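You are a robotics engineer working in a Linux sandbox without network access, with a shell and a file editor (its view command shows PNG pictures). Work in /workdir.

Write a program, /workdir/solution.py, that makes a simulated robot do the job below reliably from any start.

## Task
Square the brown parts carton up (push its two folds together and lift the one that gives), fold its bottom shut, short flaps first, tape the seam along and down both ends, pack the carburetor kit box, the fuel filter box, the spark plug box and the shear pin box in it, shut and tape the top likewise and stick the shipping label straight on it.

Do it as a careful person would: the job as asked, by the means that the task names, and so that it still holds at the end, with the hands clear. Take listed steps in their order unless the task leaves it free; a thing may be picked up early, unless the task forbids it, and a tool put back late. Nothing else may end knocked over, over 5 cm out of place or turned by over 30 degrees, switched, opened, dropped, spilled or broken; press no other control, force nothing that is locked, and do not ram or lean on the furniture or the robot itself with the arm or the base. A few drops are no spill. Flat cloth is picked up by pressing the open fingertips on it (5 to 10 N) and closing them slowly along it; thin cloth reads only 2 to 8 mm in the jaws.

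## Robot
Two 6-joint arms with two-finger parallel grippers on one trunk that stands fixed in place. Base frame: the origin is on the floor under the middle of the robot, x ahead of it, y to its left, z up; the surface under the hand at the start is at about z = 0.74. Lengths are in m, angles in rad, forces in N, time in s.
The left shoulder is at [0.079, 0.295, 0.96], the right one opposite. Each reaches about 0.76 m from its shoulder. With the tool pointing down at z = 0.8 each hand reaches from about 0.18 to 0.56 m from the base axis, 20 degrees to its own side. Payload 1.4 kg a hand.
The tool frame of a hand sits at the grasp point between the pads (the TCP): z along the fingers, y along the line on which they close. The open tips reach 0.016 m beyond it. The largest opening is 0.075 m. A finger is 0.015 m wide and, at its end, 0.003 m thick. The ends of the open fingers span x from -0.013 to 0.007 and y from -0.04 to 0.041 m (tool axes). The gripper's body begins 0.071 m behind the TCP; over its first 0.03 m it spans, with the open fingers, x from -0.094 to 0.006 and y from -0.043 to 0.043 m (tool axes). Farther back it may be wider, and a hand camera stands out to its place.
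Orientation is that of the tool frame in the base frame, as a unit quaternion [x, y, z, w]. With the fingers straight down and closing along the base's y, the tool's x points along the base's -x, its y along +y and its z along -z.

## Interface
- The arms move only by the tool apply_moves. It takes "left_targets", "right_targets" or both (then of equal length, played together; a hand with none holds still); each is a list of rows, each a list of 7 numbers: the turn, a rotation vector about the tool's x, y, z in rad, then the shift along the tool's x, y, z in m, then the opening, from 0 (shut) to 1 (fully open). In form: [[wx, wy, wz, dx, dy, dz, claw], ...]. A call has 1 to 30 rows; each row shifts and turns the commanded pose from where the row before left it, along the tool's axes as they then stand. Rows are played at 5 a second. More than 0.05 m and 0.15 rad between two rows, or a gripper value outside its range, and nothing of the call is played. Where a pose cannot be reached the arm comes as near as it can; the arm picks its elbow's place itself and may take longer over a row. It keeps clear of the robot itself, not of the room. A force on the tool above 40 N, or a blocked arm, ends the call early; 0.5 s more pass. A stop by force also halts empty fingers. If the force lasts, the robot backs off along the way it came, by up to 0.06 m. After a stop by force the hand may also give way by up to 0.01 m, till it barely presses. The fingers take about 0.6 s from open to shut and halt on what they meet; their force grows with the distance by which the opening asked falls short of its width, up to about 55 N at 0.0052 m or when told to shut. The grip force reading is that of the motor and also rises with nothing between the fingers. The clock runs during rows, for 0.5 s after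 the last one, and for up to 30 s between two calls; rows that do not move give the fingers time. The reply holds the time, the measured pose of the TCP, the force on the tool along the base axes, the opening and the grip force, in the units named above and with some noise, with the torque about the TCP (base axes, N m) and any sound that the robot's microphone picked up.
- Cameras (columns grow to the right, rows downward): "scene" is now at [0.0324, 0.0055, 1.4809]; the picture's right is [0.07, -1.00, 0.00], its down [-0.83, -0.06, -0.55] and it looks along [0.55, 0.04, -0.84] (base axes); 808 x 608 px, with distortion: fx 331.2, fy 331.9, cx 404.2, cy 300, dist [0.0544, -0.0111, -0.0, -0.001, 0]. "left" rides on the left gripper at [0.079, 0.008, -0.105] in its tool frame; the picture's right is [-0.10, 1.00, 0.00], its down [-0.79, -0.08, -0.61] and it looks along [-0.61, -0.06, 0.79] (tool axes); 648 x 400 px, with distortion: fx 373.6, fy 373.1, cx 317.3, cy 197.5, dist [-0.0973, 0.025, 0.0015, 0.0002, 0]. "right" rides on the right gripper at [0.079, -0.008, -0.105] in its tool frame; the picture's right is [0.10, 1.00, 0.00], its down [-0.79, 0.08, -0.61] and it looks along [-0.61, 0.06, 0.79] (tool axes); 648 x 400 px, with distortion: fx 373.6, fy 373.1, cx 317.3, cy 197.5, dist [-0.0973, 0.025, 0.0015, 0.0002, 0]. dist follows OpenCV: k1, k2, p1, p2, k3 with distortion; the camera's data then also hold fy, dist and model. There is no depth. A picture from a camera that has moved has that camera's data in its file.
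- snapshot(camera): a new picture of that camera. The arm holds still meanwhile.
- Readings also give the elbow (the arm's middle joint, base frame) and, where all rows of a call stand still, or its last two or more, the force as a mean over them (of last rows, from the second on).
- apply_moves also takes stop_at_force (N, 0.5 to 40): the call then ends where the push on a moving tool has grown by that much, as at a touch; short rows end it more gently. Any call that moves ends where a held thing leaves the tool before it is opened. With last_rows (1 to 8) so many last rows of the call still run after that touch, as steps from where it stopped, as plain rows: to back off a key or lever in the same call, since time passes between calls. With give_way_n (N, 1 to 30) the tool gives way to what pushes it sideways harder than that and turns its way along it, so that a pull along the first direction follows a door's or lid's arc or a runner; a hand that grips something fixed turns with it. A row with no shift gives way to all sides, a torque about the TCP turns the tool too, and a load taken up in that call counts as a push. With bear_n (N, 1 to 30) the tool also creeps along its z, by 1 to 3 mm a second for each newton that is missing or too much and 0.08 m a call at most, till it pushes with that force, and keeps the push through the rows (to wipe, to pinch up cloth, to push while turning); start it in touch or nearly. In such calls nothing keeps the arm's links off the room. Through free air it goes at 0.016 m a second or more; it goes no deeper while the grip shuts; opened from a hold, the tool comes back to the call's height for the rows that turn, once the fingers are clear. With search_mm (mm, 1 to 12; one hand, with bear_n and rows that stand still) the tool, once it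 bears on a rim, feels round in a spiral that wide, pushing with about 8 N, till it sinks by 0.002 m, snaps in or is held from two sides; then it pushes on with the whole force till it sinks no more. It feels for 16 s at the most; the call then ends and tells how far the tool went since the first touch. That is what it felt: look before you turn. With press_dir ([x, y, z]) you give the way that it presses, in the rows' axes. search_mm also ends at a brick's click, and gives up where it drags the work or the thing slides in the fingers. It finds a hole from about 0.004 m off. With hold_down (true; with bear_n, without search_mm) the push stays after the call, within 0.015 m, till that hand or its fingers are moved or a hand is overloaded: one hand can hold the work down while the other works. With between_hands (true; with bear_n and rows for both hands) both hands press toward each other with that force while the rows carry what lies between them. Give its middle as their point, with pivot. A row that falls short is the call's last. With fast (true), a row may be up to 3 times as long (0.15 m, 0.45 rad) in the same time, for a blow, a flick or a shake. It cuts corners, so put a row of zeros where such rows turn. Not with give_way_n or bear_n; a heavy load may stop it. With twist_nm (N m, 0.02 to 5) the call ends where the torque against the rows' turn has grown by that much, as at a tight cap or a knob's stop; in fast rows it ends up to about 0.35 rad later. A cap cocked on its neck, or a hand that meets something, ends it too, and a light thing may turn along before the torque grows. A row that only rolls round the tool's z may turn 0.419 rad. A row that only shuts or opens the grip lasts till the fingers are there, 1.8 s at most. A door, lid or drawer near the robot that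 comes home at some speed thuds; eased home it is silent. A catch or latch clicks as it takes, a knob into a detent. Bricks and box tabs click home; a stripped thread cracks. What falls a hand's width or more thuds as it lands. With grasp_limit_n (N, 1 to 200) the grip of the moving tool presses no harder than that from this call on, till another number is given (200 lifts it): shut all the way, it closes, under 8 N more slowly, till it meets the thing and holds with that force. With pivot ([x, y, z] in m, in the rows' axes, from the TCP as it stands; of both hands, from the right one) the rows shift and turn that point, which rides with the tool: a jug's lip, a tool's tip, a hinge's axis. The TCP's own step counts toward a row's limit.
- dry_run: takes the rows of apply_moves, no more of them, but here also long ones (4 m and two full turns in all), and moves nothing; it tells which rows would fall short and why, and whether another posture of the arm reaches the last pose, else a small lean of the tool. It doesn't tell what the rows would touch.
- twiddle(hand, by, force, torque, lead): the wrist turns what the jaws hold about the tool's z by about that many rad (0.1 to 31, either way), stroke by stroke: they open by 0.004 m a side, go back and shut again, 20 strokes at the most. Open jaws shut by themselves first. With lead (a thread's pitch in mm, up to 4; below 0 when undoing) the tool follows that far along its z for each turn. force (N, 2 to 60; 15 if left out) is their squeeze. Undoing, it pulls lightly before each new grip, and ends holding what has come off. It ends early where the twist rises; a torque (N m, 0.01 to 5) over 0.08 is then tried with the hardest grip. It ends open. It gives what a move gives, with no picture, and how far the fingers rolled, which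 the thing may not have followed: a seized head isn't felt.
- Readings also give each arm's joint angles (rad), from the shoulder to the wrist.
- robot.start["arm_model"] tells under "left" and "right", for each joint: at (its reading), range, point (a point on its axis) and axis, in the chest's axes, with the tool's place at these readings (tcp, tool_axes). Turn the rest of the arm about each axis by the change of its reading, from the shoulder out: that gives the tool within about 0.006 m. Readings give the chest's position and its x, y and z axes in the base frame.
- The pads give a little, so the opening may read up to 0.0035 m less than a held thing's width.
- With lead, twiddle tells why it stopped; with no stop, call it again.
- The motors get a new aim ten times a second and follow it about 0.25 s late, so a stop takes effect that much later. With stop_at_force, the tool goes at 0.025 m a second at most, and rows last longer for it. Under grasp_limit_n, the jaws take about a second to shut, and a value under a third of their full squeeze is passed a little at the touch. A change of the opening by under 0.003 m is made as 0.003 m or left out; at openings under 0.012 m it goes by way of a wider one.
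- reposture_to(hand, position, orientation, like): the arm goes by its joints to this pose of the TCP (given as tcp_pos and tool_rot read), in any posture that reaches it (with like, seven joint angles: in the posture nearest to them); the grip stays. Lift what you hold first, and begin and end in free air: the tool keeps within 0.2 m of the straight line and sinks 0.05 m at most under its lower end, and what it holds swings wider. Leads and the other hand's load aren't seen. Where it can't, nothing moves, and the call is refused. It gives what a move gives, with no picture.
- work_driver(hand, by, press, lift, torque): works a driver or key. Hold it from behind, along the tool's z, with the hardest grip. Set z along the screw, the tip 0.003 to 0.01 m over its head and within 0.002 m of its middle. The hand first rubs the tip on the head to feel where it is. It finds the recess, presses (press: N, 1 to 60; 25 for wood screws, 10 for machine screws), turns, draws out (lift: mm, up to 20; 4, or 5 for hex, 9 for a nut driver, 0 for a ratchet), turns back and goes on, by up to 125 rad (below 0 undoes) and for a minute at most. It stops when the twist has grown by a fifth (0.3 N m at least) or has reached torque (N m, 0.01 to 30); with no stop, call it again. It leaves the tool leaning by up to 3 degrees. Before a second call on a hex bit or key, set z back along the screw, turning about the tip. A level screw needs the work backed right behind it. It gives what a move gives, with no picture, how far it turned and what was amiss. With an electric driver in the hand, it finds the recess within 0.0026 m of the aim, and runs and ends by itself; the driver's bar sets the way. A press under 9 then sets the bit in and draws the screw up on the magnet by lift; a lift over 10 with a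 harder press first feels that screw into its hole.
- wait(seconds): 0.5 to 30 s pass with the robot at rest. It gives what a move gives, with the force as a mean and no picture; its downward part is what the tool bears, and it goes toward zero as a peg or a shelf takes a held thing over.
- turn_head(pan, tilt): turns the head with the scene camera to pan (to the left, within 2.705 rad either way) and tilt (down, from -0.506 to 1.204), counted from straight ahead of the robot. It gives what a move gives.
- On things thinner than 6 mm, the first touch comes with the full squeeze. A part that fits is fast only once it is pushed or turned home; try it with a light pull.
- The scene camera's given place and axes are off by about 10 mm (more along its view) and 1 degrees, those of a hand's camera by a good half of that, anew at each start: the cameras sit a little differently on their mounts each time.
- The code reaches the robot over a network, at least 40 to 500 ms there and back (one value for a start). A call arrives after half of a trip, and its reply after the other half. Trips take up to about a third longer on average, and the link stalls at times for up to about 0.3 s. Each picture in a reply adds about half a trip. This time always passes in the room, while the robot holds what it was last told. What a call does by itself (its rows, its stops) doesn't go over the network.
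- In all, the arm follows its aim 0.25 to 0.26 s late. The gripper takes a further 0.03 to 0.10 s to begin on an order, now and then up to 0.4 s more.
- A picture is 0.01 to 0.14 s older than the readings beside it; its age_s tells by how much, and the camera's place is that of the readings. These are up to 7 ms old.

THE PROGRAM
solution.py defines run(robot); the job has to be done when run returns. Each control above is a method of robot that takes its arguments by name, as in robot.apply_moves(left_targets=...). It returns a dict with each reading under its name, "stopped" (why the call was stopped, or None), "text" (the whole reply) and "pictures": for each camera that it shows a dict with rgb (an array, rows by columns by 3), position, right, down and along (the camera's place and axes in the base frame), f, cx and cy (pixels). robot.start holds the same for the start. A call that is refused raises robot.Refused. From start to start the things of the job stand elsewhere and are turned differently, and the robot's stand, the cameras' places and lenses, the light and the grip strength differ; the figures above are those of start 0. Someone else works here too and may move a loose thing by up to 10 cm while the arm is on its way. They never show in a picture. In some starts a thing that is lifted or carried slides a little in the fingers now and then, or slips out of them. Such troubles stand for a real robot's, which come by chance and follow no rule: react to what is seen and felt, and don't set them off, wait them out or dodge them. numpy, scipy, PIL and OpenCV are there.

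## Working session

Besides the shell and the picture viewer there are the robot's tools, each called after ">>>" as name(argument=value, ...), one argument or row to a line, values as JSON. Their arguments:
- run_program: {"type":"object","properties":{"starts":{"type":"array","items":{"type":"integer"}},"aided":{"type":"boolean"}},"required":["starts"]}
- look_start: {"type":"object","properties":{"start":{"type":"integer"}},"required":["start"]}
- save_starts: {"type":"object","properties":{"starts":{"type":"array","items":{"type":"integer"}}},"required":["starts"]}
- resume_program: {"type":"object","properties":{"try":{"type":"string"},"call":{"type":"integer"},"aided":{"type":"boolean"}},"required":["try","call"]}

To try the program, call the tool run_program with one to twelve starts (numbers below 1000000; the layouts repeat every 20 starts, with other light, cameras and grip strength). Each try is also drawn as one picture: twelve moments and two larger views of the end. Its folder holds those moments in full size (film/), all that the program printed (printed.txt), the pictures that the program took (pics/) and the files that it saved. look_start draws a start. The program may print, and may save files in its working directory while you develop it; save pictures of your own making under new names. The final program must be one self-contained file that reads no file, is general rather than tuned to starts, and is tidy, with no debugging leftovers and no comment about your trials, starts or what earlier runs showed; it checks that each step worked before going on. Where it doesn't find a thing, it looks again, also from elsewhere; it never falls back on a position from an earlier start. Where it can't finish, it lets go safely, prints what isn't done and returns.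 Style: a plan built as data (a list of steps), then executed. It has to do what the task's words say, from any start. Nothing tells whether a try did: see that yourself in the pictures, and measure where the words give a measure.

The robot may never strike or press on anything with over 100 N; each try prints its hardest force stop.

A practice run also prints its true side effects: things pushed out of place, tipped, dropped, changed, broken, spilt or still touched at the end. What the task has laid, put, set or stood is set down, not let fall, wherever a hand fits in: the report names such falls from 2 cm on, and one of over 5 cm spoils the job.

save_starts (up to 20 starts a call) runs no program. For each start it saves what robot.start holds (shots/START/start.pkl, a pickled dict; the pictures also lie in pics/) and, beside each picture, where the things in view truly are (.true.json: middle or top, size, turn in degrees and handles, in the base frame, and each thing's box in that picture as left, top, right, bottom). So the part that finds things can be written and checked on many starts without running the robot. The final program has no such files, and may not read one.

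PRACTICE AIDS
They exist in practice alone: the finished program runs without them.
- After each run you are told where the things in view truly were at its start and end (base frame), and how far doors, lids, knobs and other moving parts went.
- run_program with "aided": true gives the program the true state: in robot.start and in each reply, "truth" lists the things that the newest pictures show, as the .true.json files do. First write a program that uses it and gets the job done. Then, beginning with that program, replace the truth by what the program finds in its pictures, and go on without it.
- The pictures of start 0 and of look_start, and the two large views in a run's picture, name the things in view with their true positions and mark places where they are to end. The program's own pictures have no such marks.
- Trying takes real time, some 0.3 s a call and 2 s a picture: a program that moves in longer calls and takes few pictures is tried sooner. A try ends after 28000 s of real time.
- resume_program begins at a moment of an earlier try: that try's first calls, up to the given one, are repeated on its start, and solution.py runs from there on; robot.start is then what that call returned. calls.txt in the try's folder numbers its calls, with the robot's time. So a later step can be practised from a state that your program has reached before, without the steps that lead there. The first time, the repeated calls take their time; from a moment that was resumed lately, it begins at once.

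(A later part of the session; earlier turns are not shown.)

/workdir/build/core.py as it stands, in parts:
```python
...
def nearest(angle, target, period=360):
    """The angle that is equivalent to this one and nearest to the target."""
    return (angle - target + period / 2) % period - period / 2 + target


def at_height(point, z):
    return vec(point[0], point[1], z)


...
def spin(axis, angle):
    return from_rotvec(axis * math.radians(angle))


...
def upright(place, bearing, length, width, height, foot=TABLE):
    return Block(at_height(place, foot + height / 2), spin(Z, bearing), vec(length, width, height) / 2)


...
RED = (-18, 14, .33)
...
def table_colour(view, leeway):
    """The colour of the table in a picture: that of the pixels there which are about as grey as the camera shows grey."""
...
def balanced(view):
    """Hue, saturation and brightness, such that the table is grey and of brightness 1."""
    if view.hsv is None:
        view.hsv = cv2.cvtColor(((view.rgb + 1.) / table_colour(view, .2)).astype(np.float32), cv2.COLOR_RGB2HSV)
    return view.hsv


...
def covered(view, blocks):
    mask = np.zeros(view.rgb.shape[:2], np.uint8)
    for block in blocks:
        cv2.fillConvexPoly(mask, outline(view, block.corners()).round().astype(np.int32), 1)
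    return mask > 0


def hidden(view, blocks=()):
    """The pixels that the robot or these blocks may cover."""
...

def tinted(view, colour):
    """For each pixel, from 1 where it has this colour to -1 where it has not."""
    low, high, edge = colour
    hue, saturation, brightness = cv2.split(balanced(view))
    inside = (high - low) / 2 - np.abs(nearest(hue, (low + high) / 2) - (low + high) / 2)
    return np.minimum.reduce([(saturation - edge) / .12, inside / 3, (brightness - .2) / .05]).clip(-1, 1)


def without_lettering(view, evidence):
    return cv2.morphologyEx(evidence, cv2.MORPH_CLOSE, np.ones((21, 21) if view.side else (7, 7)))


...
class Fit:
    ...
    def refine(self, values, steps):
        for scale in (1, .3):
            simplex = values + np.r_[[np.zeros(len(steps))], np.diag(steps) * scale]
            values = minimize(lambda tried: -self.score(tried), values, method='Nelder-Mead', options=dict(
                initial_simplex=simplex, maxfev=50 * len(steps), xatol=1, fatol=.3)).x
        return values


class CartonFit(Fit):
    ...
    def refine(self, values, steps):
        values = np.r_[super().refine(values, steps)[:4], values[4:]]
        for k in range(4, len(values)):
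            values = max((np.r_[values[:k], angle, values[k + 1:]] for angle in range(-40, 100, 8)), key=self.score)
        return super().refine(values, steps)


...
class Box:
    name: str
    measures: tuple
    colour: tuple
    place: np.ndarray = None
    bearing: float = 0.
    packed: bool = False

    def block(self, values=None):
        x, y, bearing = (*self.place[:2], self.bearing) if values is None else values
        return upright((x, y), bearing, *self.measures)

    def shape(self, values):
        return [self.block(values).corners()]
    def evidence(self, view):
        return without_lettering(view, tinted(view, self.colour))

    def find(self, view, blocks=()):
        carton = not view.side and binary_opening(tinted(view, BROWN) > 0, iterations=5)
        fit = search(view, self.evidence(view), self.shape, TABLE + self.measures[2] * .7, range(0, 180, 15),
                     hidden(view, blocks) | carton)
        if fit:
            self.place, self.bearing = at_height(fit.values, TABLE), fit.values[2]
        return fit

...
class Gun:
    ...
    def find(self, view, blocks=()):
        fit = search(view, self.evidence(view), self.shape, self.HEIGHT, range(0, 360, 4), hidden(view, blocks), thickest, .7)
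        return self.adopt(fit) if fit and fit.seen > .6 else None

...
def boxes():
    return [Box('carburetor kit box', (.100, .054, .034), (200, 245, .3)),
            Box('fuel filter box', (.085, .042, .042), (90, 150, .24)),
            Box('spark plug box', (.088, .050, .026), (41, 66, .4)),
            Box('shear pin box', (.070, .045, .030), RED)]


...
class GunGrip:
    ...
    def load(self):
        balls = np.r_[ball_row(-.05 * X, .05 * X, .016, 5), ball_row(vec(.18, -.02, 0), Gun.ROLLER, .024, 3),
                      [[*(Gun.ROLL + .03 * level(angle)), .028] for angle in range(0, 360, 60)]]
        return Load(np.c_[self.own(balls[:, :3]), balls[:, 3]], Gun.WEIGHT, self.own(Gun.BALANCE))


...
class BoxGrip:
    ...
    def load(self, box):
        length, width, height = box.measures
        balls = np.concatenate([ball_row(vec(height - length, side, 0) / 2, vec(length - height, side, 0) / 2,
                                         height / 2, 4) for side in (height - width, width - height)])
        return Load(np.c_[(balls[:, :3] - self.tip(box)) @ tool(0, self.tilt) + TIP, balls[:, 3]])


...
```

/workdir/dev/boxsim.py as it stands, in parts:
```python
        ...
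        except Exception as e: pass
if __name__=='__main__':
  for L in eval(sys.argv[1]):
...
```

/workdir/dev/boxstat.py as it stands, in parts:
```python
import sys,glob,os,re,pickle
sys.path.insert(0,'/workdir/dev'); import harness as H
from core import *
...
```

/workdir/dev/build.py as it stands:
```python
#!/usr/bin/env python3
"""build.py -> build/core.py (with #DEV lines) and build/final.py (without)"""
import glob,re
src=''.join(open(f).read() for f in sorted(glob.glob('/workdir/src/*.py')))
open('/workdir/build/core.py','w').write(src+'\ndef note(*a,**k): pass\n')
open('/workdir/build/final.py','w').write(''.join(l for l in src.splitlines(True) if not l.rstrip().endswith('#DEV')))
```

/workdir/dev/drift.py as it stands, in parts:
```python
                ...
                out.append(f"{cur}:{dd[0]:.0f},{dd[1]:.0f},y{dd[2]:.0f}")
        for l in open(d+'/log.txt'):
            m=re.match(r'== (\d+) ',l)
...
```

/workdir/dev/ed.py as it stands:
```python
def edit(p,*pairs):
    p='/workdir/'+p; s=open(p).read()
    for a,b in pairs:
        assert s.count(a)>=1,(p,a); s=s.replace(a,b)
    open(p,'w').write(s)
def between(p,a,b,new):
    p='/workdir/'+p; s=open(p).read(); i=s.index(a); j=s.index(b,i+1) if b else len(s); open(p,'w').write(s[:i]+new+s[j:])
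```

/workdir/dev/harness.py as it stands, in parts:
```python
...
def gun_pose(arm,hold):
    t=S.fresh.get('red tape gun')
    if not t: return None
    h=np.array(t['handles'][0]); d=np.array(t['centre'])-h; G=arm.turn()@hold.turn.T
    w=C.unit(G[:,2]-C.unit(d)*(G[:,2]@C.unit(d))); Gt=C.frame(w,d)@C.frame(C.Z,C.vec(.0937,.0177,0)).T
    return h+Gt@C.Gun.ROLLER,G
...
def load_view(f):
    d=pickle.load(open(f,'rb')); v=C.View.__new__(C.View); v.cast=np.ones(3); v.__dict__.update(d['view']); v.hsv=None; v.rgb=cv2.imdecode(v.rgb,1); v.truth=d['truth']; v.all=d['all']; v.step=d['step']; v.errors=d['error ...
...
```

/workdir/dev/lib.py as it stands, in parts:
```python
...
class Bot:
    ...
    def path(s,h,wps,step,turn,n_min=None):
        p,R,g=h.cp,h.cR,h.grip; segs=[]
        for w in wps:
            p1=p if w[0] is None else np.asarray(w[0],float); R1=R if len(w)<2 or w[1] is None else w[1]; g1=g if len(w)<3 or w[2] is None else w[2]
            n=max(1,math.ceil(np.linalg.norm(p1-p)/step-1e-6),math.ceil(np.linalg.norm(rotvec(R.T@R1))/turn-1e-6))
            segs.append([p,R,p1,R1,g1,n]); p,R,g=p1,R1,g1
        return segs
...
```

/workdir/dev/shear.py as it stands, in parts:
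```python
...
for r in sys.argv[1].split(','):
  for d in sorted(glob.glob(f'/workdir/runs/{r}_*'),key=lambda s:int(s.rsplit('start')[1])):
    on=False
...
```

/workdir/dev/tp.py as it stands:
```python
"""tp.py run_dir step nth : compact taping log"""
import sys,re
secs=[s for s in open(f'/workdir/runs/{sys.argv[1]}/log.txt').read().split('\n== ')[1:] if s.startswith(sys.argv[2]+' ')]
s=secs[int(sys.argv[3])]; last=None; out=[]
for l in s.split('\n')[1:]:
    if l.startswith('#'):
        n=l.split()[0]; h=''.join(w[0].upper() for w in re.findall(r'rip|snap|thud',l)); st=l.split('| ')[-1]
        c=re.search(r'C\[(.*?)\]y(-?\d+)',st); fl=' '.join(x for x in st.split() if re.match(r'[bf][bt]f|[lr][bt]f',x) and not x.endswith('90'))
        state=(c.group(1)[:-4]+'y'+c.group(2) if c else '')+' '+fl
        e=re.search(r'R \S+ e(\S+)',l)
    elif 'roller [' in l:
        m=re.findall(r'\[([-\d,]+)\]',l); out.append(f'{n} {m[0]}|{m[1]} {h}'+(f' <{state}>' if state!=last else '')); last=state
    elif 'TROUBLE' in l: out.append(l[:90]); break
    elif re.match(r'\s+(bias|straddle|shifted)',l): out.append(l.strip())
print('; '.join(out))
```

```bash
cd /workdir && cat > dev/boxeval.py <<'EOF'
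"""offline Box.find on saved views, old evidence against new"""
import sys,glob,os,re,pickle
sys.path.insert(0,'/workdir/dev'); import harness as H
from core import *
import core as C
C.note=lambda *a:None
def cases(runs):
    out=[]
    for r in runs:
        for d in sorted(glob.glob(f'/workdir/runs/{r}_*')):
            if not os.path.exists(d+'/log.txt'): continue
            n=None; kind=None; name=None; k=0
            for l in open(d+'/log.txt'):
                m=re.match(r'#(\d+) look (\w+)',l)
                if m: n,kind=int(m.group(1)),m.group(2)
                m=re.match(r'    find (.* box) ',l)
                if m and kind=='scene': out.append((f'{d}/v{n:03d}_scene.pkl',m.group(1),'find')); name=m.group(1); k=0
                if l.startswith('    box [') and kind=='left' and name:
                    out.append((f'{d}/v{n:03d}_left.pkl',name,'hand' if k%2==0 else 'refine')); k+=1
    return out
def one(c):
    f,name,kind=c; v=H.load_view(f); b=[b for b in boxes() if b.name==name][0]; t=v.all[name]
    g=v.all.get('red tape gun')
    if kind=='refine': b.place,b.bearing=at_height(np.array(t['centre']),.74),t['yaw']; fit=b.refine(v)
    else: fit=b.find(v)
    if not fit: return None
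    e=(b.place-t['centre'])[:2]@spin(Z,t['yaw'])[:2,:2]
    return (*e*1e3,nearest(b.bearing-t['yaw'],0,180),fit.cover,fit.spill,fit.seen)
if __name__=='__main__':
    from multiprocessing import Pool
    cv2.setNumThreads(1)
    cs=cases(sys.argv[1].split(','))
    with Pool(2) as p: res=p.map(one,cs,chunksize=8)
    pickle.dump(dict(zip(cs,res)),open(sys.argv[2],'wb')); print(len(cs))
EOF
python3 dev/build.py; time python3 dev/boxeval.py 109,111,112 /tmp/box_old.pkl
```

```text
1120
real	0m23.346s
user	0m42.072s
sys	0m2.607s
```

```bash
cd /workdir && dev/py <<'EOF'
from ed import *
edit('src/50_things.py',
('''def without_lettering(view''','''def tinted_in_glare(view, low, high, chroma):
    """Like `tinted`, but by hue and chroma in linear light, which the white of a glare leaves as they are."""
    hue, saturation, brightness = cv2.split(cv2.cvtColor(cv2.cvtColor(balanced(view), cv2.COLOR_HSV2RGB) ** 2.2,
                                                         cv2.COLOR_RGB2HSV))
    return np.minimum(4 * saturation * brightness / chroma - 2.4, hue_depth(hue, low, high)).clip(-1, 1)


def without_lettering(view'''),
('''def tinted(view, colour):''','''def hue_depth(hue, low, high):
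    return ((high - low) / 2 - np.abs(nearest(hue, (low + high) / 2) - (low + high) / 2)) / 3


def tinted(view, colour):'''),
('''    inside = (high - low) / 2 - np.abs(nearest(hue, (low + high) / 2) - (low + high) / 2)
    return np.minimum.reduce([(saturation - edge) / .12, inside / 3, (brightness - .2) / .05]).clip(-1, 1)''',
'''    return np.minimum.reduce([(saturation - edge) / .12, hue_depth(hue, low, high), (brightness - .2) / .05]).clip(-1, 1)'''),
('''    colour: tuple
''','''    colour: tuple
    top: tuple      # the hues and the chroma of its top in linear light
'''),
('''without_lettering(view, tinted(view, self.colour))''','''without_lettering(view, np.maximum(tinted(view, self.colour), tinted_in_glare(view, *self.top)))'''),
("(200, 245, .3))","(200, 245, .3), (205, 250, 2))"),("(90, 150, .24))","(90, 150, .24), (90, 175, .9))"),("(41, 66, .4))","(41, 66, .4), (34, 56, 3))"),(".030), RED)",".030), RED, (-18, 10, 2))"),
)
EOF
python3 dev/build.py; dev/py <<'EOF'
import pickle,numpy as np
import harness as H
from core import *
cs=pickle.load(open('/workdir/dev/boxcases.pkl','rb'))
files=sorted({c[0] for c in cs if c[2]=='find'})
first={}
for f in files: first.setdefault(f.split('/')[-2].split('_')[1],f)
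R={}
for st,f in first.items():
    v=H.load_view(f); hsv=balanced(v); hid=hidden(v)
    lin=cv2.cvtColor((((v.rgb+1.)/table_colour(v,.2))**2.2).astype(np.float32),cv2.COLOR_RGB2HSV)
    for b in boxes():
        t=v.all[b.name]; blk=upright(t['centre'][:2],t['yaw'],b.measures[0]-.016,b.measures[1]-.016,0,.74+b.measures[2])
        m=covered(v,[blk])&~hid
        if m.sum()<30: continue
        ch=(lin[...,1]*lin[...,2])[m]; k=ch>=np.percentile(ch,50)
        R.setdefault(b.name,[]).append((np.median(nearest(lin[m][k][:,0],100)),np.median(ch[k])))
for n,r in R.items(): print(n,np.percentile(r,(0,10,50,90,100),axis=0).T)
EOF
```

```text
carburetor kit box [[224.465 226.675 228.194 228.801 228.894]
 [  1.407   1.472   1.579   1.808   2.423]]
fuel filter box [[109.472 110.781 115.224 123.939 145.59 ]
 [  0.732   0.78    0.868   1.016   1.147]]
spark plug box [[38.794 39.318 40.231 41.289 44.535]
 [ 2.839  3.267  3.805  4.154  4.355]]
shear pin box [[-4.697 -1.778  0.844  3.308  4.482]
 [ 1.905  2.073  2.283  2.692  3.078]]
```

```bash
cd /workdir && sed -i 's/(205, 250, 2))/(210, 250, 1.5))/; s/(90, 175, .9))/(90, 175, .8))/' src/50_things.py && python3 dev/build.py && python3 dev/boxeval.py 109,111,112 /tmp/box_new.pkl && cat > dev/boxcmp.py <<'EOF'
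import pickle,sys,numpy as np
np.set_printoptions(precision=2,suppress=True,linewidth=200)
A,B=[pickle.load(open(f,'rb')) for f in sys.argv[1:3]]
for kind in ('find','hand','refine'):
    for name in sorted({c[1] for c in A}):
        cs=[c for c in A if c[2]==kind and c[1]==name]; both=[c for c in cs if A[c] and B[c]]
        s=f'{kind:6} {name[:5]} n{len(cs):3}'
        for R in (A,B):
            e=np.array([R[c] for c in both]); q=e[:,3]-e[:,4]
            s+=f" | none {sum(R[c] is None for c in cs):2} e{np.percentile(np.hypot(e[:,0],e[:,1]),(50,95,100)).round()} a{np.percentile(abs(e[:,2]),(50,95,100)).round()} q{np.percentile(q,(0,5,50))}"
        print(s)
for c in A:
    a,b=A[c],B[c]
    if (a is None)!=(b is None) or (a and (np.hypot(a[0]-b[0],a[1]-b[1])>6 or abs(a[2]-b[2])>6)): print(c[0][14:],c[1][:5],c[2],a and np.array(a),b and np.array(b))
EOF
python3 dev/boxcmp.py /tmp/box_old.pkl /tmp/box_new.pkl
```

```text
1120
find   carbu n143 | none  0 e[10. 19. 20.] a[1. 2. 3.] q[0.84 0.91 0.95] | none  0 e[10. 19. 20.] a[1. 2. 3.] q[0.85 0.91 0.95]
find   fuel  n163 | none  8 e[10. 19. 24.] a[2. 3. 4.] q[0.65 0.83 0.9 ] | none  0 e[10. 19. 24.] a[2. 3. 4.] q[0.82 0.86 0.9 ]
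find   shear n143 | none  0 e[  9. 867. 932.] a[ 1. 19. 64.] q[0.88 0.9  0.95] | none  0 e[  9. 872. 915.] a[ 1. 21. 72.] q[0.89 0.91 0.96]
find   spark n166 | none 22 e[ 9. 15. 60.] a[ 1.  2. 11.] q[0.75 0.9  0.96] | none  0 e[ 9. 15. 19.] a[1. 2. 3.] q[0.9  0.92 0.96]
hand   carbu n 60 | none  0 e[ 7. 17. 23.] a[1. 2. 2.] q[0.67 0.88 0.95] | none  0 e[ 7. 17. 23.] a[0. 2. 2.] q[0.66 0.88 0.95]
hand   fuel  n 70 | none  0 e[ 9. 16. 23.] a[1. 2. 8.] q[0.84 0.87 0.94] | none  0 e[ 9. 16. 23.] a[1. 2. 6.] q[0.79 0.88 0.94]
hand   shear n 59 | none  0 e[ 9. 18. 20.] a[1. 2. 2.] q[0.91 0.93 0.96] | none  0 e[ 9. 18. 20.] a[1. 2. 2.] q[0.91 0.93 0.96]
hand   spark n 64 | none  0 e[ 9. 16. 21.] a[0. 2. 2.] q[0.9  0.93 0.97] | none  0 e[ 9. 16. 21.] a[0. 2. 2.] q[0.89 0.94 0.97]
refine carbu n 60 | none  1 e[ 9. 21. 23.] a[1. 2. 3.] q[0.65 0.81 0.96] | none  1 e[ 9. 21. 23.] a[1. 2. 3.] q[0.65 0.81 0.96]
refine fuel  n 69 | none  0 e[10. 19. 26.] a[1. 3. 6.] q[0.67 0.7  0.94] | none  0 e[10. 19. 25.] a[1. 2. 6.] q[0.83 0.85 0.95]
refine shear n 59 | none  0 e[10. 19. 24.] a[1. 2. 4.] q[0.81 0.91 0.95] | none  0 e[10. 19. 24.] a[1. 2. 4.] q[0.81 0.91 0.95]
refine spark n 64 | none  1 e[ 9. 16. 21.] a[1. 1. 2.] q[0.66 0.8  0.96] | none  2 e[ 9. 16. 21.] a[1. 1. 2.] q[0.77 0.9  0.96]
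109_start73/v522_scene.pkl shear find [ 108.69 -764.75   64.32    0.95    0.      0.9 ] [-13.46   4.25   1.48   0.92   0.     1.  ]
109_start78/v064_scene.pkl shear find [-9.49 -0.92  0.75  0.9   0.    1.  ] [ 222.48 -751.27   71.98    0.93    0.03    0.93]
109_start78/v537_scene.pkl shear find [ 179.72 -855.18   19.2     0.92    0.      0.81] [ 182.45 -853.64   27.75    0.98    0.06    0.86]
109_start87/v061_scene.pkl shear find [-7.12  0.68  1.19  0.95  0.    1.  ] [-139.87 -863.05   20.59    0.98    0.02    0.83]
109_start87/v064_scene.pkl shear find [-7.19  0.61  1.25  0.95  0.    1.  ] [-140.12 -863.19   20.6     0.98    0.01    0.83]
109_start87/v157_left.pkl fuel  hand [12.33  4.9  -8.4   0.85  0.    1.  ] [13.29 -2.32  3.11  0.88  0.    1.  ]
109_start87/v714_scene.pkl shear find [-7.39  0.17  1.04  0.95  0.    1.  ] [-172.53 -841.39   -1.57    0.97    0.01    0.81]
111_start46/v572_scene.pkl fuel  find None [-1.03  7.41 -0.24  0.93  0.    1.  ]
111_start46/v574_scene.pkl fuel  find None [ 0.63  7.54 -1.    0.88  0.    1.  ]
111_start66/v126_left.pkl spark refine [-10.08   7.62  -1.32   0.93   0.34   1.  ] None
111_start83/v061_scene.pkl shear find [ 112.56 -860.45   16.3     0.92    0.01    0.84] [-2.04 -9.    0.27  0.89  0.    1.  ]
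111_start83/v064_scene.pkl shear find [ 112.5  -860.49   16.84    0.92    0.02    0.84] [-2.18 -8.89  0.05  0.89  0.    1.  ]
111_start83/v618_scene.pkl shear find [  87.37 -855.52   35.59    0.92    0.      0.92] [-2.02 -8.96  0.07  0.9   0.    1.  ]
111_start84/v481_scene.pkl shear find [-855.08 -354.98  -32.73    0.93    0.      0.9 ] [-5.23  7.21  0.08  0.93  0.    1.  ]
111_start89/v064_scene.pkl shear find [-4.91  4.02  0.18  0.97  0.    1.  ] [-588.38 -679.77  -23.28    0.97    0.      0.88]
111_start89/v558_scene.pkl shear find [-4.81  4.03  0.08  0.97  0.    1.  ] [-590.19 -676.83  -34.27    0.99    0.01    0.83]
111_start94/v556_scene.pkl shear find [ 62.25 866.99  30.14   0.92   0.     0.92] [4.44 1.49 1.09 0.91 0.   1.  ]
112_start44/v491_scene.pkl shear find [-862.13 -353.3   -51.61    0.94    0.01    0.84] [-7.26  6.19 -0.46  0.92  0.    1.  ]
112_start46/v592_scene.pkl fuel  find None [ 0.22  8.55 -0.07  0.92  0.    1.  ]
112_start46/v594_scene.pkl fuel  find None [ 1.87  9.27 -0.77  0.88  0.    1.  ]
112_start89/v586_scene.pkl shear find [1.23 1.66 0.5  0.98 0.   1.  ] [-596.19 -694.5   -32.06    0.99    0.      0.84]
112_start91/v086_left.pkl fuel  refine [ 9.23 -0.26 -0.    0.93  0.06  0.82] [-3.63 -0.3   0.5   0.95  0.    0.99]
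112_start92/v061_scene.pkl fuel  find None [-8.42 -1.23  2.54  0.88  0.    1.  ]
112_start92/v061_scene.pkl spark find None [ 9.92  0.   -1.46  0.87  0.    0.83]
112_start92/v063_scene.pkl spark find None [ 8.79 -1.6   0.34  0.94  0.    0.8 ]
112_start92/v065_scene.pkl spark find [59.45  6.29 10.77  0.91  0.17  0.3 ] [11.49  0.72  1.16  0.92  0.    0.79]
112_start92/v070_scene.pkl spark find None [9.89 0.59 0.02 0.87 0.   0.84]
112_start92/v072_scene.pkl spark find None [ 9.1  -1.36  0.83  0.93  0.    0.8 ]
112_start92/v074_scene.pkl spark find None [11.33  0.97  1.63  0.94  0.    0.78]
112_start92/v077_scene.pkl spark find None [ 7.2  -2.14  1.24  0.91  0.    0.78]
112_start92/v081_scene.pkl spark find None [11.14 -1.13  1.01  0.98  0.    0.7 ]
112_start92/v090_scene.pkl fuel  find None [-8.57 -1.29  3.08  0.89  0.    1.  ]
112_start92/v094_scene.pkl spark find None [9.9  1.23 0.02 0.89 0.   0.85]
112_start92/v096_scene.pkl spark find None [ 8.85 -1.53  0.87  0.93  0.    0.79]
112_start92/v098_scene.pkl spark find None [11.56  0.92  1.97  0.93  0.    0.77]
112_start92/v101_scene.pkl spark find None [ 7.35 -2.35  1.08  0.91  0.    0.78]
112_start92/v105_scene.pkl spark find None [11.07 -1.32 -2.31  0.95  0.    0.71]
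112_start92/v114_scene.pkl fuel  find None [-8.5  -1.26  3.02  0.87  0.    1.  ]
112_start92/v118_scene.pkl spark find None [9.93 0.96 0.21 0.89 0.   0.84]
112_start92/v120_scene.pkl spark find None [ 8.96 -1.33  0.87  0.94  0.    0.8 ]
112_start92/v122_scene.pkl spark find None [11.46  1.1   1.08  0.93  0.    0.78]
112_start92/v125_scene.pkl spark find None [ 7.4  -2.17  0.73  0.96  0.    0.78]
112_start92/v129_scene.pkl spark find None [10.87 -2.62 -2.43  0.95  0.    0.68]
112_start92/v138_scene.pkl fuel  find None [-8.38 -1.45  2.64  0.88  0.    1.  ]
112_start92/v142_scene.pkl spark find None [ 9.97  0.87 -0.1   0.91  0.    0.83]
112_start92/v144_scene.pkl spark find None [ 8.97 -1.48  0.33  0.92  0.    0.8 ]
112_start92/v146_scene.pkl spark find None [11.74  0.98  2.31  0.93  0.    0.77]
112_start92/v149_scene.pkl spark find None [ 7.55 -2.34  0.64  0.92  0.    0.77]
112_start92/v153_scene.pkl spark find None [10.98 -2.03 -2.6   0.96  0.    0.71]
```

```bash
cd /workdir && dev/py <<'EOF'
import harness as H
from core import *
v=H.load_view('runs/111_start66/v126_left.pkl'); b=boxes()[2]
a=tinted(v,b.colour); g=tinted_in_glare(v,*b.top)
f=lambda e:np.dstack([((e+1)*127).astype(np.uint8)]*3)
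cv2.imwrite('pics/a.png',cv2.resize(np.hstack([v.rgb[...,::-1],f(a),f(g)]),None,fx=.6,fy=.6))
EOF
grep -B3 -A6 '^#126 ' runs/111_start66/log.txt | cut -c1-170
```

```text
    box [16,4,0] 1.3 (100 100) ([13,-2] 2)
#124 L 348,61,774 e-3,-1,1 o75   | lw2
#125 wait   | lw2
#126 look left | lw2
    box [7,12,0] -2.1 (93 100) ([12,2] -1)
#127 L 350,62,773 e-1,-4,1 o75   | lw2
    miss [1,5,-2]
#128 L 354,69,766 e-2,-4,2 o75   | lw2
    miss [1,2,-1]
#129 L 360,75,759 e0,-5,3 o75   | lw2
```

View /workdir/pics/a.png

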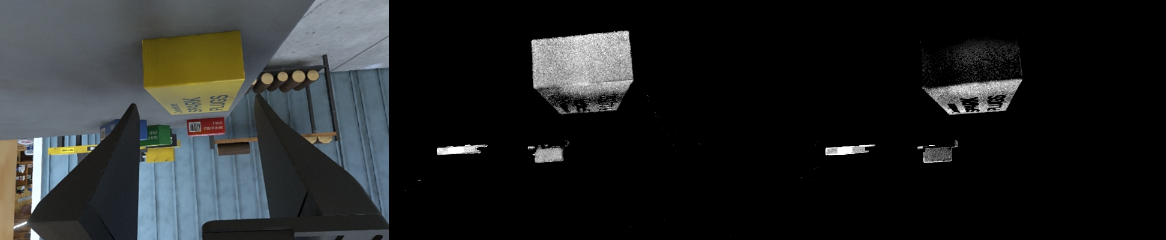

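```bash
cd /workdir && dev/st 112 100 | grep -A7 start88; python3 dev/tp.py 112_start88 26 0 | cut -c1-200 | head -30; tail -30 runs/112_start88/log.txt | cut -c1-150 | tail -5
```

```text
112_start88 #662 26 'the tape does not run in one piece down the near end') @near_end:2109<tape:2126
    #738 26 'the tape does not run in one piece down the near end') @near_end:2109<tape:2126
    #814 26 'the tape does not run in one piece down the near end') @near_end:2109<tape:2126
    #889 26 'the tape does not run in one piece down the near end') @near_end:2109<tape:2126
    END FAIL 26 t 1389 real 2095
112_start89 #308 9 '(stopped in row 8 (right hand): the held thing left the tool; the commanded pose is now the measu @grip_gun:1871<take_gun:2114
    END done t 1395 real 1752
112_start90 #747 27 '(stopped in row 5 (right hand): the held thing left the tool; the commanded pose is now the meas @lay_gun:1882<put_gun:2132
straddle [-4,1,1]; shifted [-2,1,0] 13m; #624 154,2,-35|166,7,-45  <425,-49y-25 >; #625 122,-3,-62|136,2,-72 ; #626 113,1,-52|126,8,-63 ; #627 108,1,-48|120,7,-58 ; #628 109,2,-45|120,7,-56 ; #629 131
#899 R 264,-498,1023 e4,2,-7 o75   | C[455,21,795]y-25t90
  print: Not done: tape the top; lay the tape gun down; check the top tape; put the tape gun back; turn the carton for the label;
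#900 look scene | C[455,21,795]y-25t90
#901 turn_head   | C[455,21,795]y-25t90
END FAIL 26 t 1389 real 2095
```

```bash
cd /workdir && awk '/^== 26 /{c++} c==1' runs/112_start88/log.txt | grep -v GAP | sed -n '18,48p' | cut -c1-210; grep -ci snap runs/11[12]_*/log.txt | tr '\n' ' ' | sed 's/runs.//g; s/.log.txt//g'
```

```text
    roller [154,2,-35] [166,7,-45] [-2,-3]
#625 L 348,-9,855 e35,-37,51 o34 R 563,-81,961 e-3,-2,-45 o22   | C[425,-49,795]y-25t90 bbf90 btf90 fbf90 ftf90 ltf90 lw87 rtf90
    roller [122,-3,-62] [136,2,-72] [1,3]
#626 L 348,-9,855 e35,-37,51 o34 R 554,-72,971 e-3,-1,-42 o22   | C[425,-49,795]y-25t90 bbf90 btf90 fbf90 ftf90 ltf90 lw87 rtf90
    roller [113,1,-52] [126,8,-63] [0,5]
#627 L 348,-9,855 e35,-37,51 o34 R 546,-71,975 e0,-4,-39 o22   | C[425,-49,795]y-25t90 bbf90 btf90 fbf90 ftf90 ltf90 lw87 rtf90
    roller [108,1,-48] [120,7,-58] [-1,4]
#628 L 348,-9,855 e35,-37,51 o34 R 541,-69,980 e4,-7,-35 o22   | C[425,-49,795]y-25t90 bbf90 btf90 fbf90 ftf90 ltf90 lw87 rtf90
    roller [109,2,-45] [120,7,-56] [-2,2]
#629 L 348,-6,854 e9,-16,35 o34 R 548,-73,988 e46,-24,10 o22  heard: rip, snap, rip | C[425,-49,795]y-25t90 bbf90 btf90 fbf90 ftf90 ltf90 lw87 rtf90
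    roller [131,3,-36] [120,8,-49] [-4,-2]
#630 L 348,-6,854 e9,-16,35 o34 R 551,-76,996 e42,-23,2 o22   | C[425,-49,795]y-25t90 bbf90 btf90 fbf90 ftf90 ltf90 lw87 rtf90
    roller [122,0,-28] [120,4,-42] [-4,-1]
#631 L 348,-6,854 e9,-16,35 o34 R 549,-76,1000 e45,-25,-4 o22  heard: rip | C[425,-49,795]y-25t90 bbf90 btf90 fbf90 ftf90 ltf90 lw87 rtf90
    roller [121,-2,-24] [122,2,-37] [-3,2]
#632 L 348,-6,854 e9,-16,35 o34 R 547,-76,1007 e44,-27,-7 o22   | C[425,-49,795]y-25t90 bbf90 btf90 fbf90 ftf90 ltf90 lw87 rtf90
    roller [121,-4,-17] [122,0,-31] [-1,6]
#633 L 348,-6,854 e9,-16,35 o34 R 546,-72,1015 e44,-27,-8 o22   | C[425,-49,795]y-25t90 bbf90 btf90 fbf90 ftf90 ltf90 lw87 rtf90
    roller [121,-1,-9] [122,3,-23] [0,7]
#634 L 348,-8,854 e16,-22,40 o33 R 544,-70,1022 e29,-21,-17 o22  heard: rip | C[425,-49,795]y-25t90 bbf90 btf90 fbf90 ftf90 ltf90 lw87 rtf90
    roller [117,0,-2] [121,5,-15] [0,8]
#635 L 348,-8,855 e24,-29,45 o33 R 541,-67,1027 e15,-12,-30 o22   | C[425,-49,795]y-25t90 bbf90 btf90 fbf90 ftf90 ltf90 lw87 rtf90
    roller [113,1,3] [122,6,-10] [-1,8]
#636 L 348,-8,855 e24,-29,45 o33 R 538,-66,1034 e14,-10,-28 o22   | C[425,-49,795]y-25t90 bbf90 btf90 fbf90 ftf90 ltf90 lw87 rtf90
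    roller [113,1,10] [120,7,-2] [-1,8]
#637 L 349,-8,855 e24,-29,45 o33 R 533,-64,1043 e12,-8,-24 o22   | C[425,-49,795]y-25t90 bbf90 btf90 fbf90 ftf90 ltf90 lw87 rtf90
    roller [107,2,19] [115,7,6] [-3,6]
#638 L 349,-8,855 e24,-29,45 o33 R 529,-62,1046 e11,-7,-24 o22   | C[425,-49,795]y-25t90 bbf90 btf90 fbf90 ftf90 ltf90 lw87 rtf90
    roller [103,2,22] [112,8,10] [-4,4]
#639 L 349,-8,855 e24,-29,45 o33 R 522,-59,1049 e7,-4,-26 o22   | C[425,-49,795]y-25t90 bbf90 btf90 fbf90 ftf90 ltf90 lw87 rtf90
    roller [91,1,25] [100,7,12] [-5,4]
111_start26:0 111_start46:9 111_start66:2 111_start80:0 111_start81:2 111_start82:4 111_start83:2 111_start84:2 111_start85:2 111_start88:5 111_start89:2 111_start94:2 112_start26:2 112_start44:2 112_start46:2 112_start66:2 112_start80:2 112_start82:2 112_start86:2 112_start88:9 112_start89:2 112_start90:2 112_start91:2 112_start92:0 
```

```bash
cd /workdir && cat src/40_body.py; sed -n 1,30p src/10_geometry.py
```

```text
# ---------------------------------------------------------------------------------------------
# Moving and looking
# ---------------------------------------------------------------------------------------------

class Body:
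    """The robot, commanded in true places."""

    def __init__(self, robot):
        self.robot = robot
        self.left, self.right = self.arms = Arm('left', 1), Arm('right', -1)
        self.errors = {side: Calibration.USUAL[part] for side, part in Calibration.PART.items()}
        self.casts = {side: np.ones(3) for side in self.errors}
        self.heard = ''
        for arm in self.arms:
            arm.read(robot.start)
            arm.relax(robot.start)

    def call(self, name, **arguments):
        try:
            reply = getattr(self.robot, name)(**arguments)
        except self.robot.Refused as refusal:
            raise Trouble(f'the robot refused a move ({refusal})') from refusal
        if 'left_tcp_pos' in reply:
            for arm in self.arms:
                arm.read(reply)
        self.heard += ''.join(line for line in reply['text'].splitlines() if 'heard' in line)
        return reply

    def other(self, arm):
        return self.right if arm is self.left else self.left

    def wait(self, seconds):
        self.call('wait', seconds=seconds)

    def calibrate(self, errors):
        self.errors = errors
        for arm in self.arms:
            arm.offset, arm.flex = errors[arm.side][6:12], errors[arm.side][12:18]

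    def look(self, arm=None):
        """A picture from the head, or from a hand."""
        camera = arm.name if arm else 'scene'
        view = View(self.call('snapshot', camera=camera)['pictures'][camera], arm)
        view.place, view.axes = view.pose(self.errors[view.side])
        view.cast = self.casts[view.side]
        view.robot = np.concatenate([arm_balls(each.side, each.joints(), each.opening)[:FINGER_BALLS if each is arm else None]
                                     for each in self.arms])
        return view

    def play(self, tracks, **options):
        """Send {arm: [(TCP, axes, grip), ...]} as rows."""
        count = max(map(len, tracks.values()))
        tracks = {arm: [(*arm.aim, arm.grip), *track, *track[-1:] * (count - len(track))] for arm, track in tracks.items()}
        for start in range(0, count, 30):
            parts = {arm: track[start:start + 31] for arm, track in tracks.items()}
            reply = self.call('apply_moves', **options, **{arm.name + '_targets': as_rows(part) for arm, part in parts.items()})
            shortfalls = re.findall(r'(left|right) hand out of reach.*row (\d+).*short by ([\d.]+) m', reply['text'])
            for arm, part in parts.items():
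                row = min((int(row) for _, row, _ in shortfalls), default=len(part) - 1)
                (old_point, old_turn, _), (point, turn, arm.grip) = part[row - 1:row + 1]
                short = sum(float(short) for name, _, short in shortfalls if name == arm.name)
                share = max(0, 1 - short / max(1e-6, size(point - old_point)))
                arm.aim = old_point + (point - old_point) * share, blend(old_turn, turn, share)
                if reply['stopped']:
                    arm.relax(reply)
                if reply['stopped'] or shortfalls:
                    arm.aim_known = False
            if reply['stopped']:
                raise Trouble(f'a move ended early ({reply["stopped"]})')
            if shortfalls and any(size(track[-1][0] - arm.aim[0]) > .015 for arm, track in tracks.items()):
                raise Trouble(f'the {shortfalls[0][0]} hand falls short of its goal')
            if shortfalls:
                break

    def reset_aim(self, arm):
        """In free air, give a hand its commanded pose anew, as it is only roughly known after a stop."""
        if not arm.aim_known:
            self.call('reposture_to', hand=arm.name, position=arm.aim[0].tolist(),
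                      orientation=Rotation.from_matrix(arm.aim[1]).as_quat().tolist(),
                      like=np.insert(arm.aim_joints(), 2, 0).tolist())
            arm.aim_known = True

    def move(self, goals, step=.03, swing=.12, **options):
        """Take the hands along straight lines through {arm: [goal, ...]}, in step with each other."""
        tracks = {arm: [(*arm.aim, arm.grip)] for arm in goals}
        for k in range(max(map(len, goals.values()))):
            ends, rows = {}, 1
            for arm, track in tracks.items():
                goal = goals[arm][min(k, len(goals[arm]) - 1)]
                point, turn = chain(arm.side, arm.command(goal))[:2]
                ends[arm] = point, turn, track[-1][2] if goal.grip is None else goal.grip
                rows = max(rows, math.ceil(size(point - track[-1][0]) / step),
                           math.ceil(size(to_rotvec(track[-1][1].T @ turn)) / swing))
            for arm, (point, turn, grip) in ends.items():
                old_point, old_turn, _ = tracks[arm][-1]
                tracks[arm] += [(old_point + (point - old_point) * share, blend(old_turn, turn, share), grip)
                                for share in np.arange(1, rows + 1) / rows]
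        self.play({arm: track[1:] for arm, track in tracks.items()}, **options)

    def go(self, arm, *goals, **options):
        self.move({arm: list(goals)}, **options)

    def set_grip(self, arm, grip, **options):
        self.play({arm: [(*arm.aim, grip)] * 3}, **options)

    def release(self, arm, grip):
        arm.load = arm.put_back = None
        self.set_grip(arm, grip)

    def travel(self, arm, goal, blocks=(), step=.04):
        """Take a hand through free air to a goal, by its joints and clear of everything."""
        end = arm.command(arm.ease(goal))
        grip = arm.grip if goal.grip is None else goal.grip
        route = find_route(arm, arm.aim_joints(), end, self.other(arm).balls(), blocks)
        track = []
        for a, b in zip(route, route[1:]):
            for rows in range(1, 200):
                poses = [chain(arm.side, q)[:2] for q in np.linspace(a, b, rows + 1)]
                if all(size(p[0] - q[0]) < step and np.trace(p[1].T @ q[1]) > 1 + 2 * math.cos(3.5 * step)
                       for p, q in zip(poses, poses[1:])):
                    break
            track += [(*pose, grip) for pose in poses[1:]]
        self.play({arm: track})

    def creep(self, arm, *goals):
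        """Go from goal to goal and make up for the joints' friction; returns what that adds."""
        trim = NOTHING
        for goal in goals:
            self.go(arm, goal.shifted(trim), step=.01)
            miss = goal.place - arm.point(goal.at)
            trim = (trim + .5 * miss).clip(-.012, .012)
            note('miss', miss)  #DEV
        return trim


def as_rows(track):
    return [[*map(float, to_rotvec(old_turn.T @ turn)), *map(float, (point - old_point) @ old_turn), float(grip)]
            for (old_point, old_turn, _), (point, turn, grip) in zip(track, track[1:])]


def clearance(balls, other, blocks):
    """How far an arm is from the table, the robot, the other arm and the blocks."""
    return min((balls[:, 2] - balls[:, 3]).min() - TABLE, body_gap(balls) + .015, ball_gap(balls, other) - .015,
               *(block.gap(balls) for block in blocks), 1)


def find_route(arm, start, end, other, blocks):
    """Joints to ask for, from start to end, so that the arm keeps clear, or as clear as at the two ends."""
    def room(q):
        return clearance(arm.balls(2 * q - arm.asked(q)), other, blocks)

    ends = [(q, room(q)) for q in (start, end)]

    def shortfall(route):
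        worst = 0
        for a, b in zip(route, route[1:]):
            for q in np.linspace(a, b, 3 + int(np.abs(b - a).max() / .08))[1:]:
                needed = min(.03, *(gap + .08 * max(0, np.abs(q - near).max() - .1) - .003 for near, gap in ends))
                worst = max(worst, needed - room(q))
                if worst > best[0]:
                    return worst
        return worst

    def lifted(q, rise):
        point, turn = chain(arm.side, q)[:2]
        return np.clip(solve_joints(arm.side, point + Z * rise, turn), LOW + SPARE, HIGH - SPARE)

    routes = [[start, end]]
    for rise in (.05, .1, .16, .23):
        routes += [[start, lifted((start + end) / 2, rise), end], [start, lifted(start, rise), end],
                   [start, lifted(end, rise), end], [start, lifted(start, rise), lifted(end, rise), end]]
    chance = np.random.default_rng(0)
    for _ in range(60):
        via = np.clip(lifted((start + end) / 2, .12) + chance.normal(0, .35, 6), LOW + SPARE, HIGH - SPARE)
        routes.append([start, lifted(start, .07), via, lifted(end, .07), end])
    best = (.02, None)
    for route in routes:
        best = min(best, (shortfall(route), route), key=lambda pair: pair[0])
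        if best[0] <= 0:
            break
    if best[1] is None:
        raise Trouble(f'the {arm.name} hand finds no free way')
    return best[1]


"""Square a flat carton, shut and tape its bottom, pack four boxes, shut and tape its top, label it.

The job is the list PLAN at the end of this file. Lengths are in m, forces in N and angles in
degrees, except for joint angles, which are in rad. All places are in the robot's base frame.
"""
import math
import re
from collections import Counter
from dataclasses import astuple, dataclass, field, replace
from functools import partial
from itertools import product

import cv2
import numpy as np
from scipy.linalg import block_diag
from scipy.ndimage import binary_dilation, binary_erosion, binary_fill_holes, binary_opening
from scipy.optimize import minimize
from scipy.spatial.transform import Rotation


class Trouble(Exception):
    """A step did not go as it should."""


# ---------------------------------------------------------------------------------------------
# Geometry
# ---------------------------------------------------------------------------------------------

X, Y, Z = np.eye(3)
NOTHING = np.zeros(3)
```

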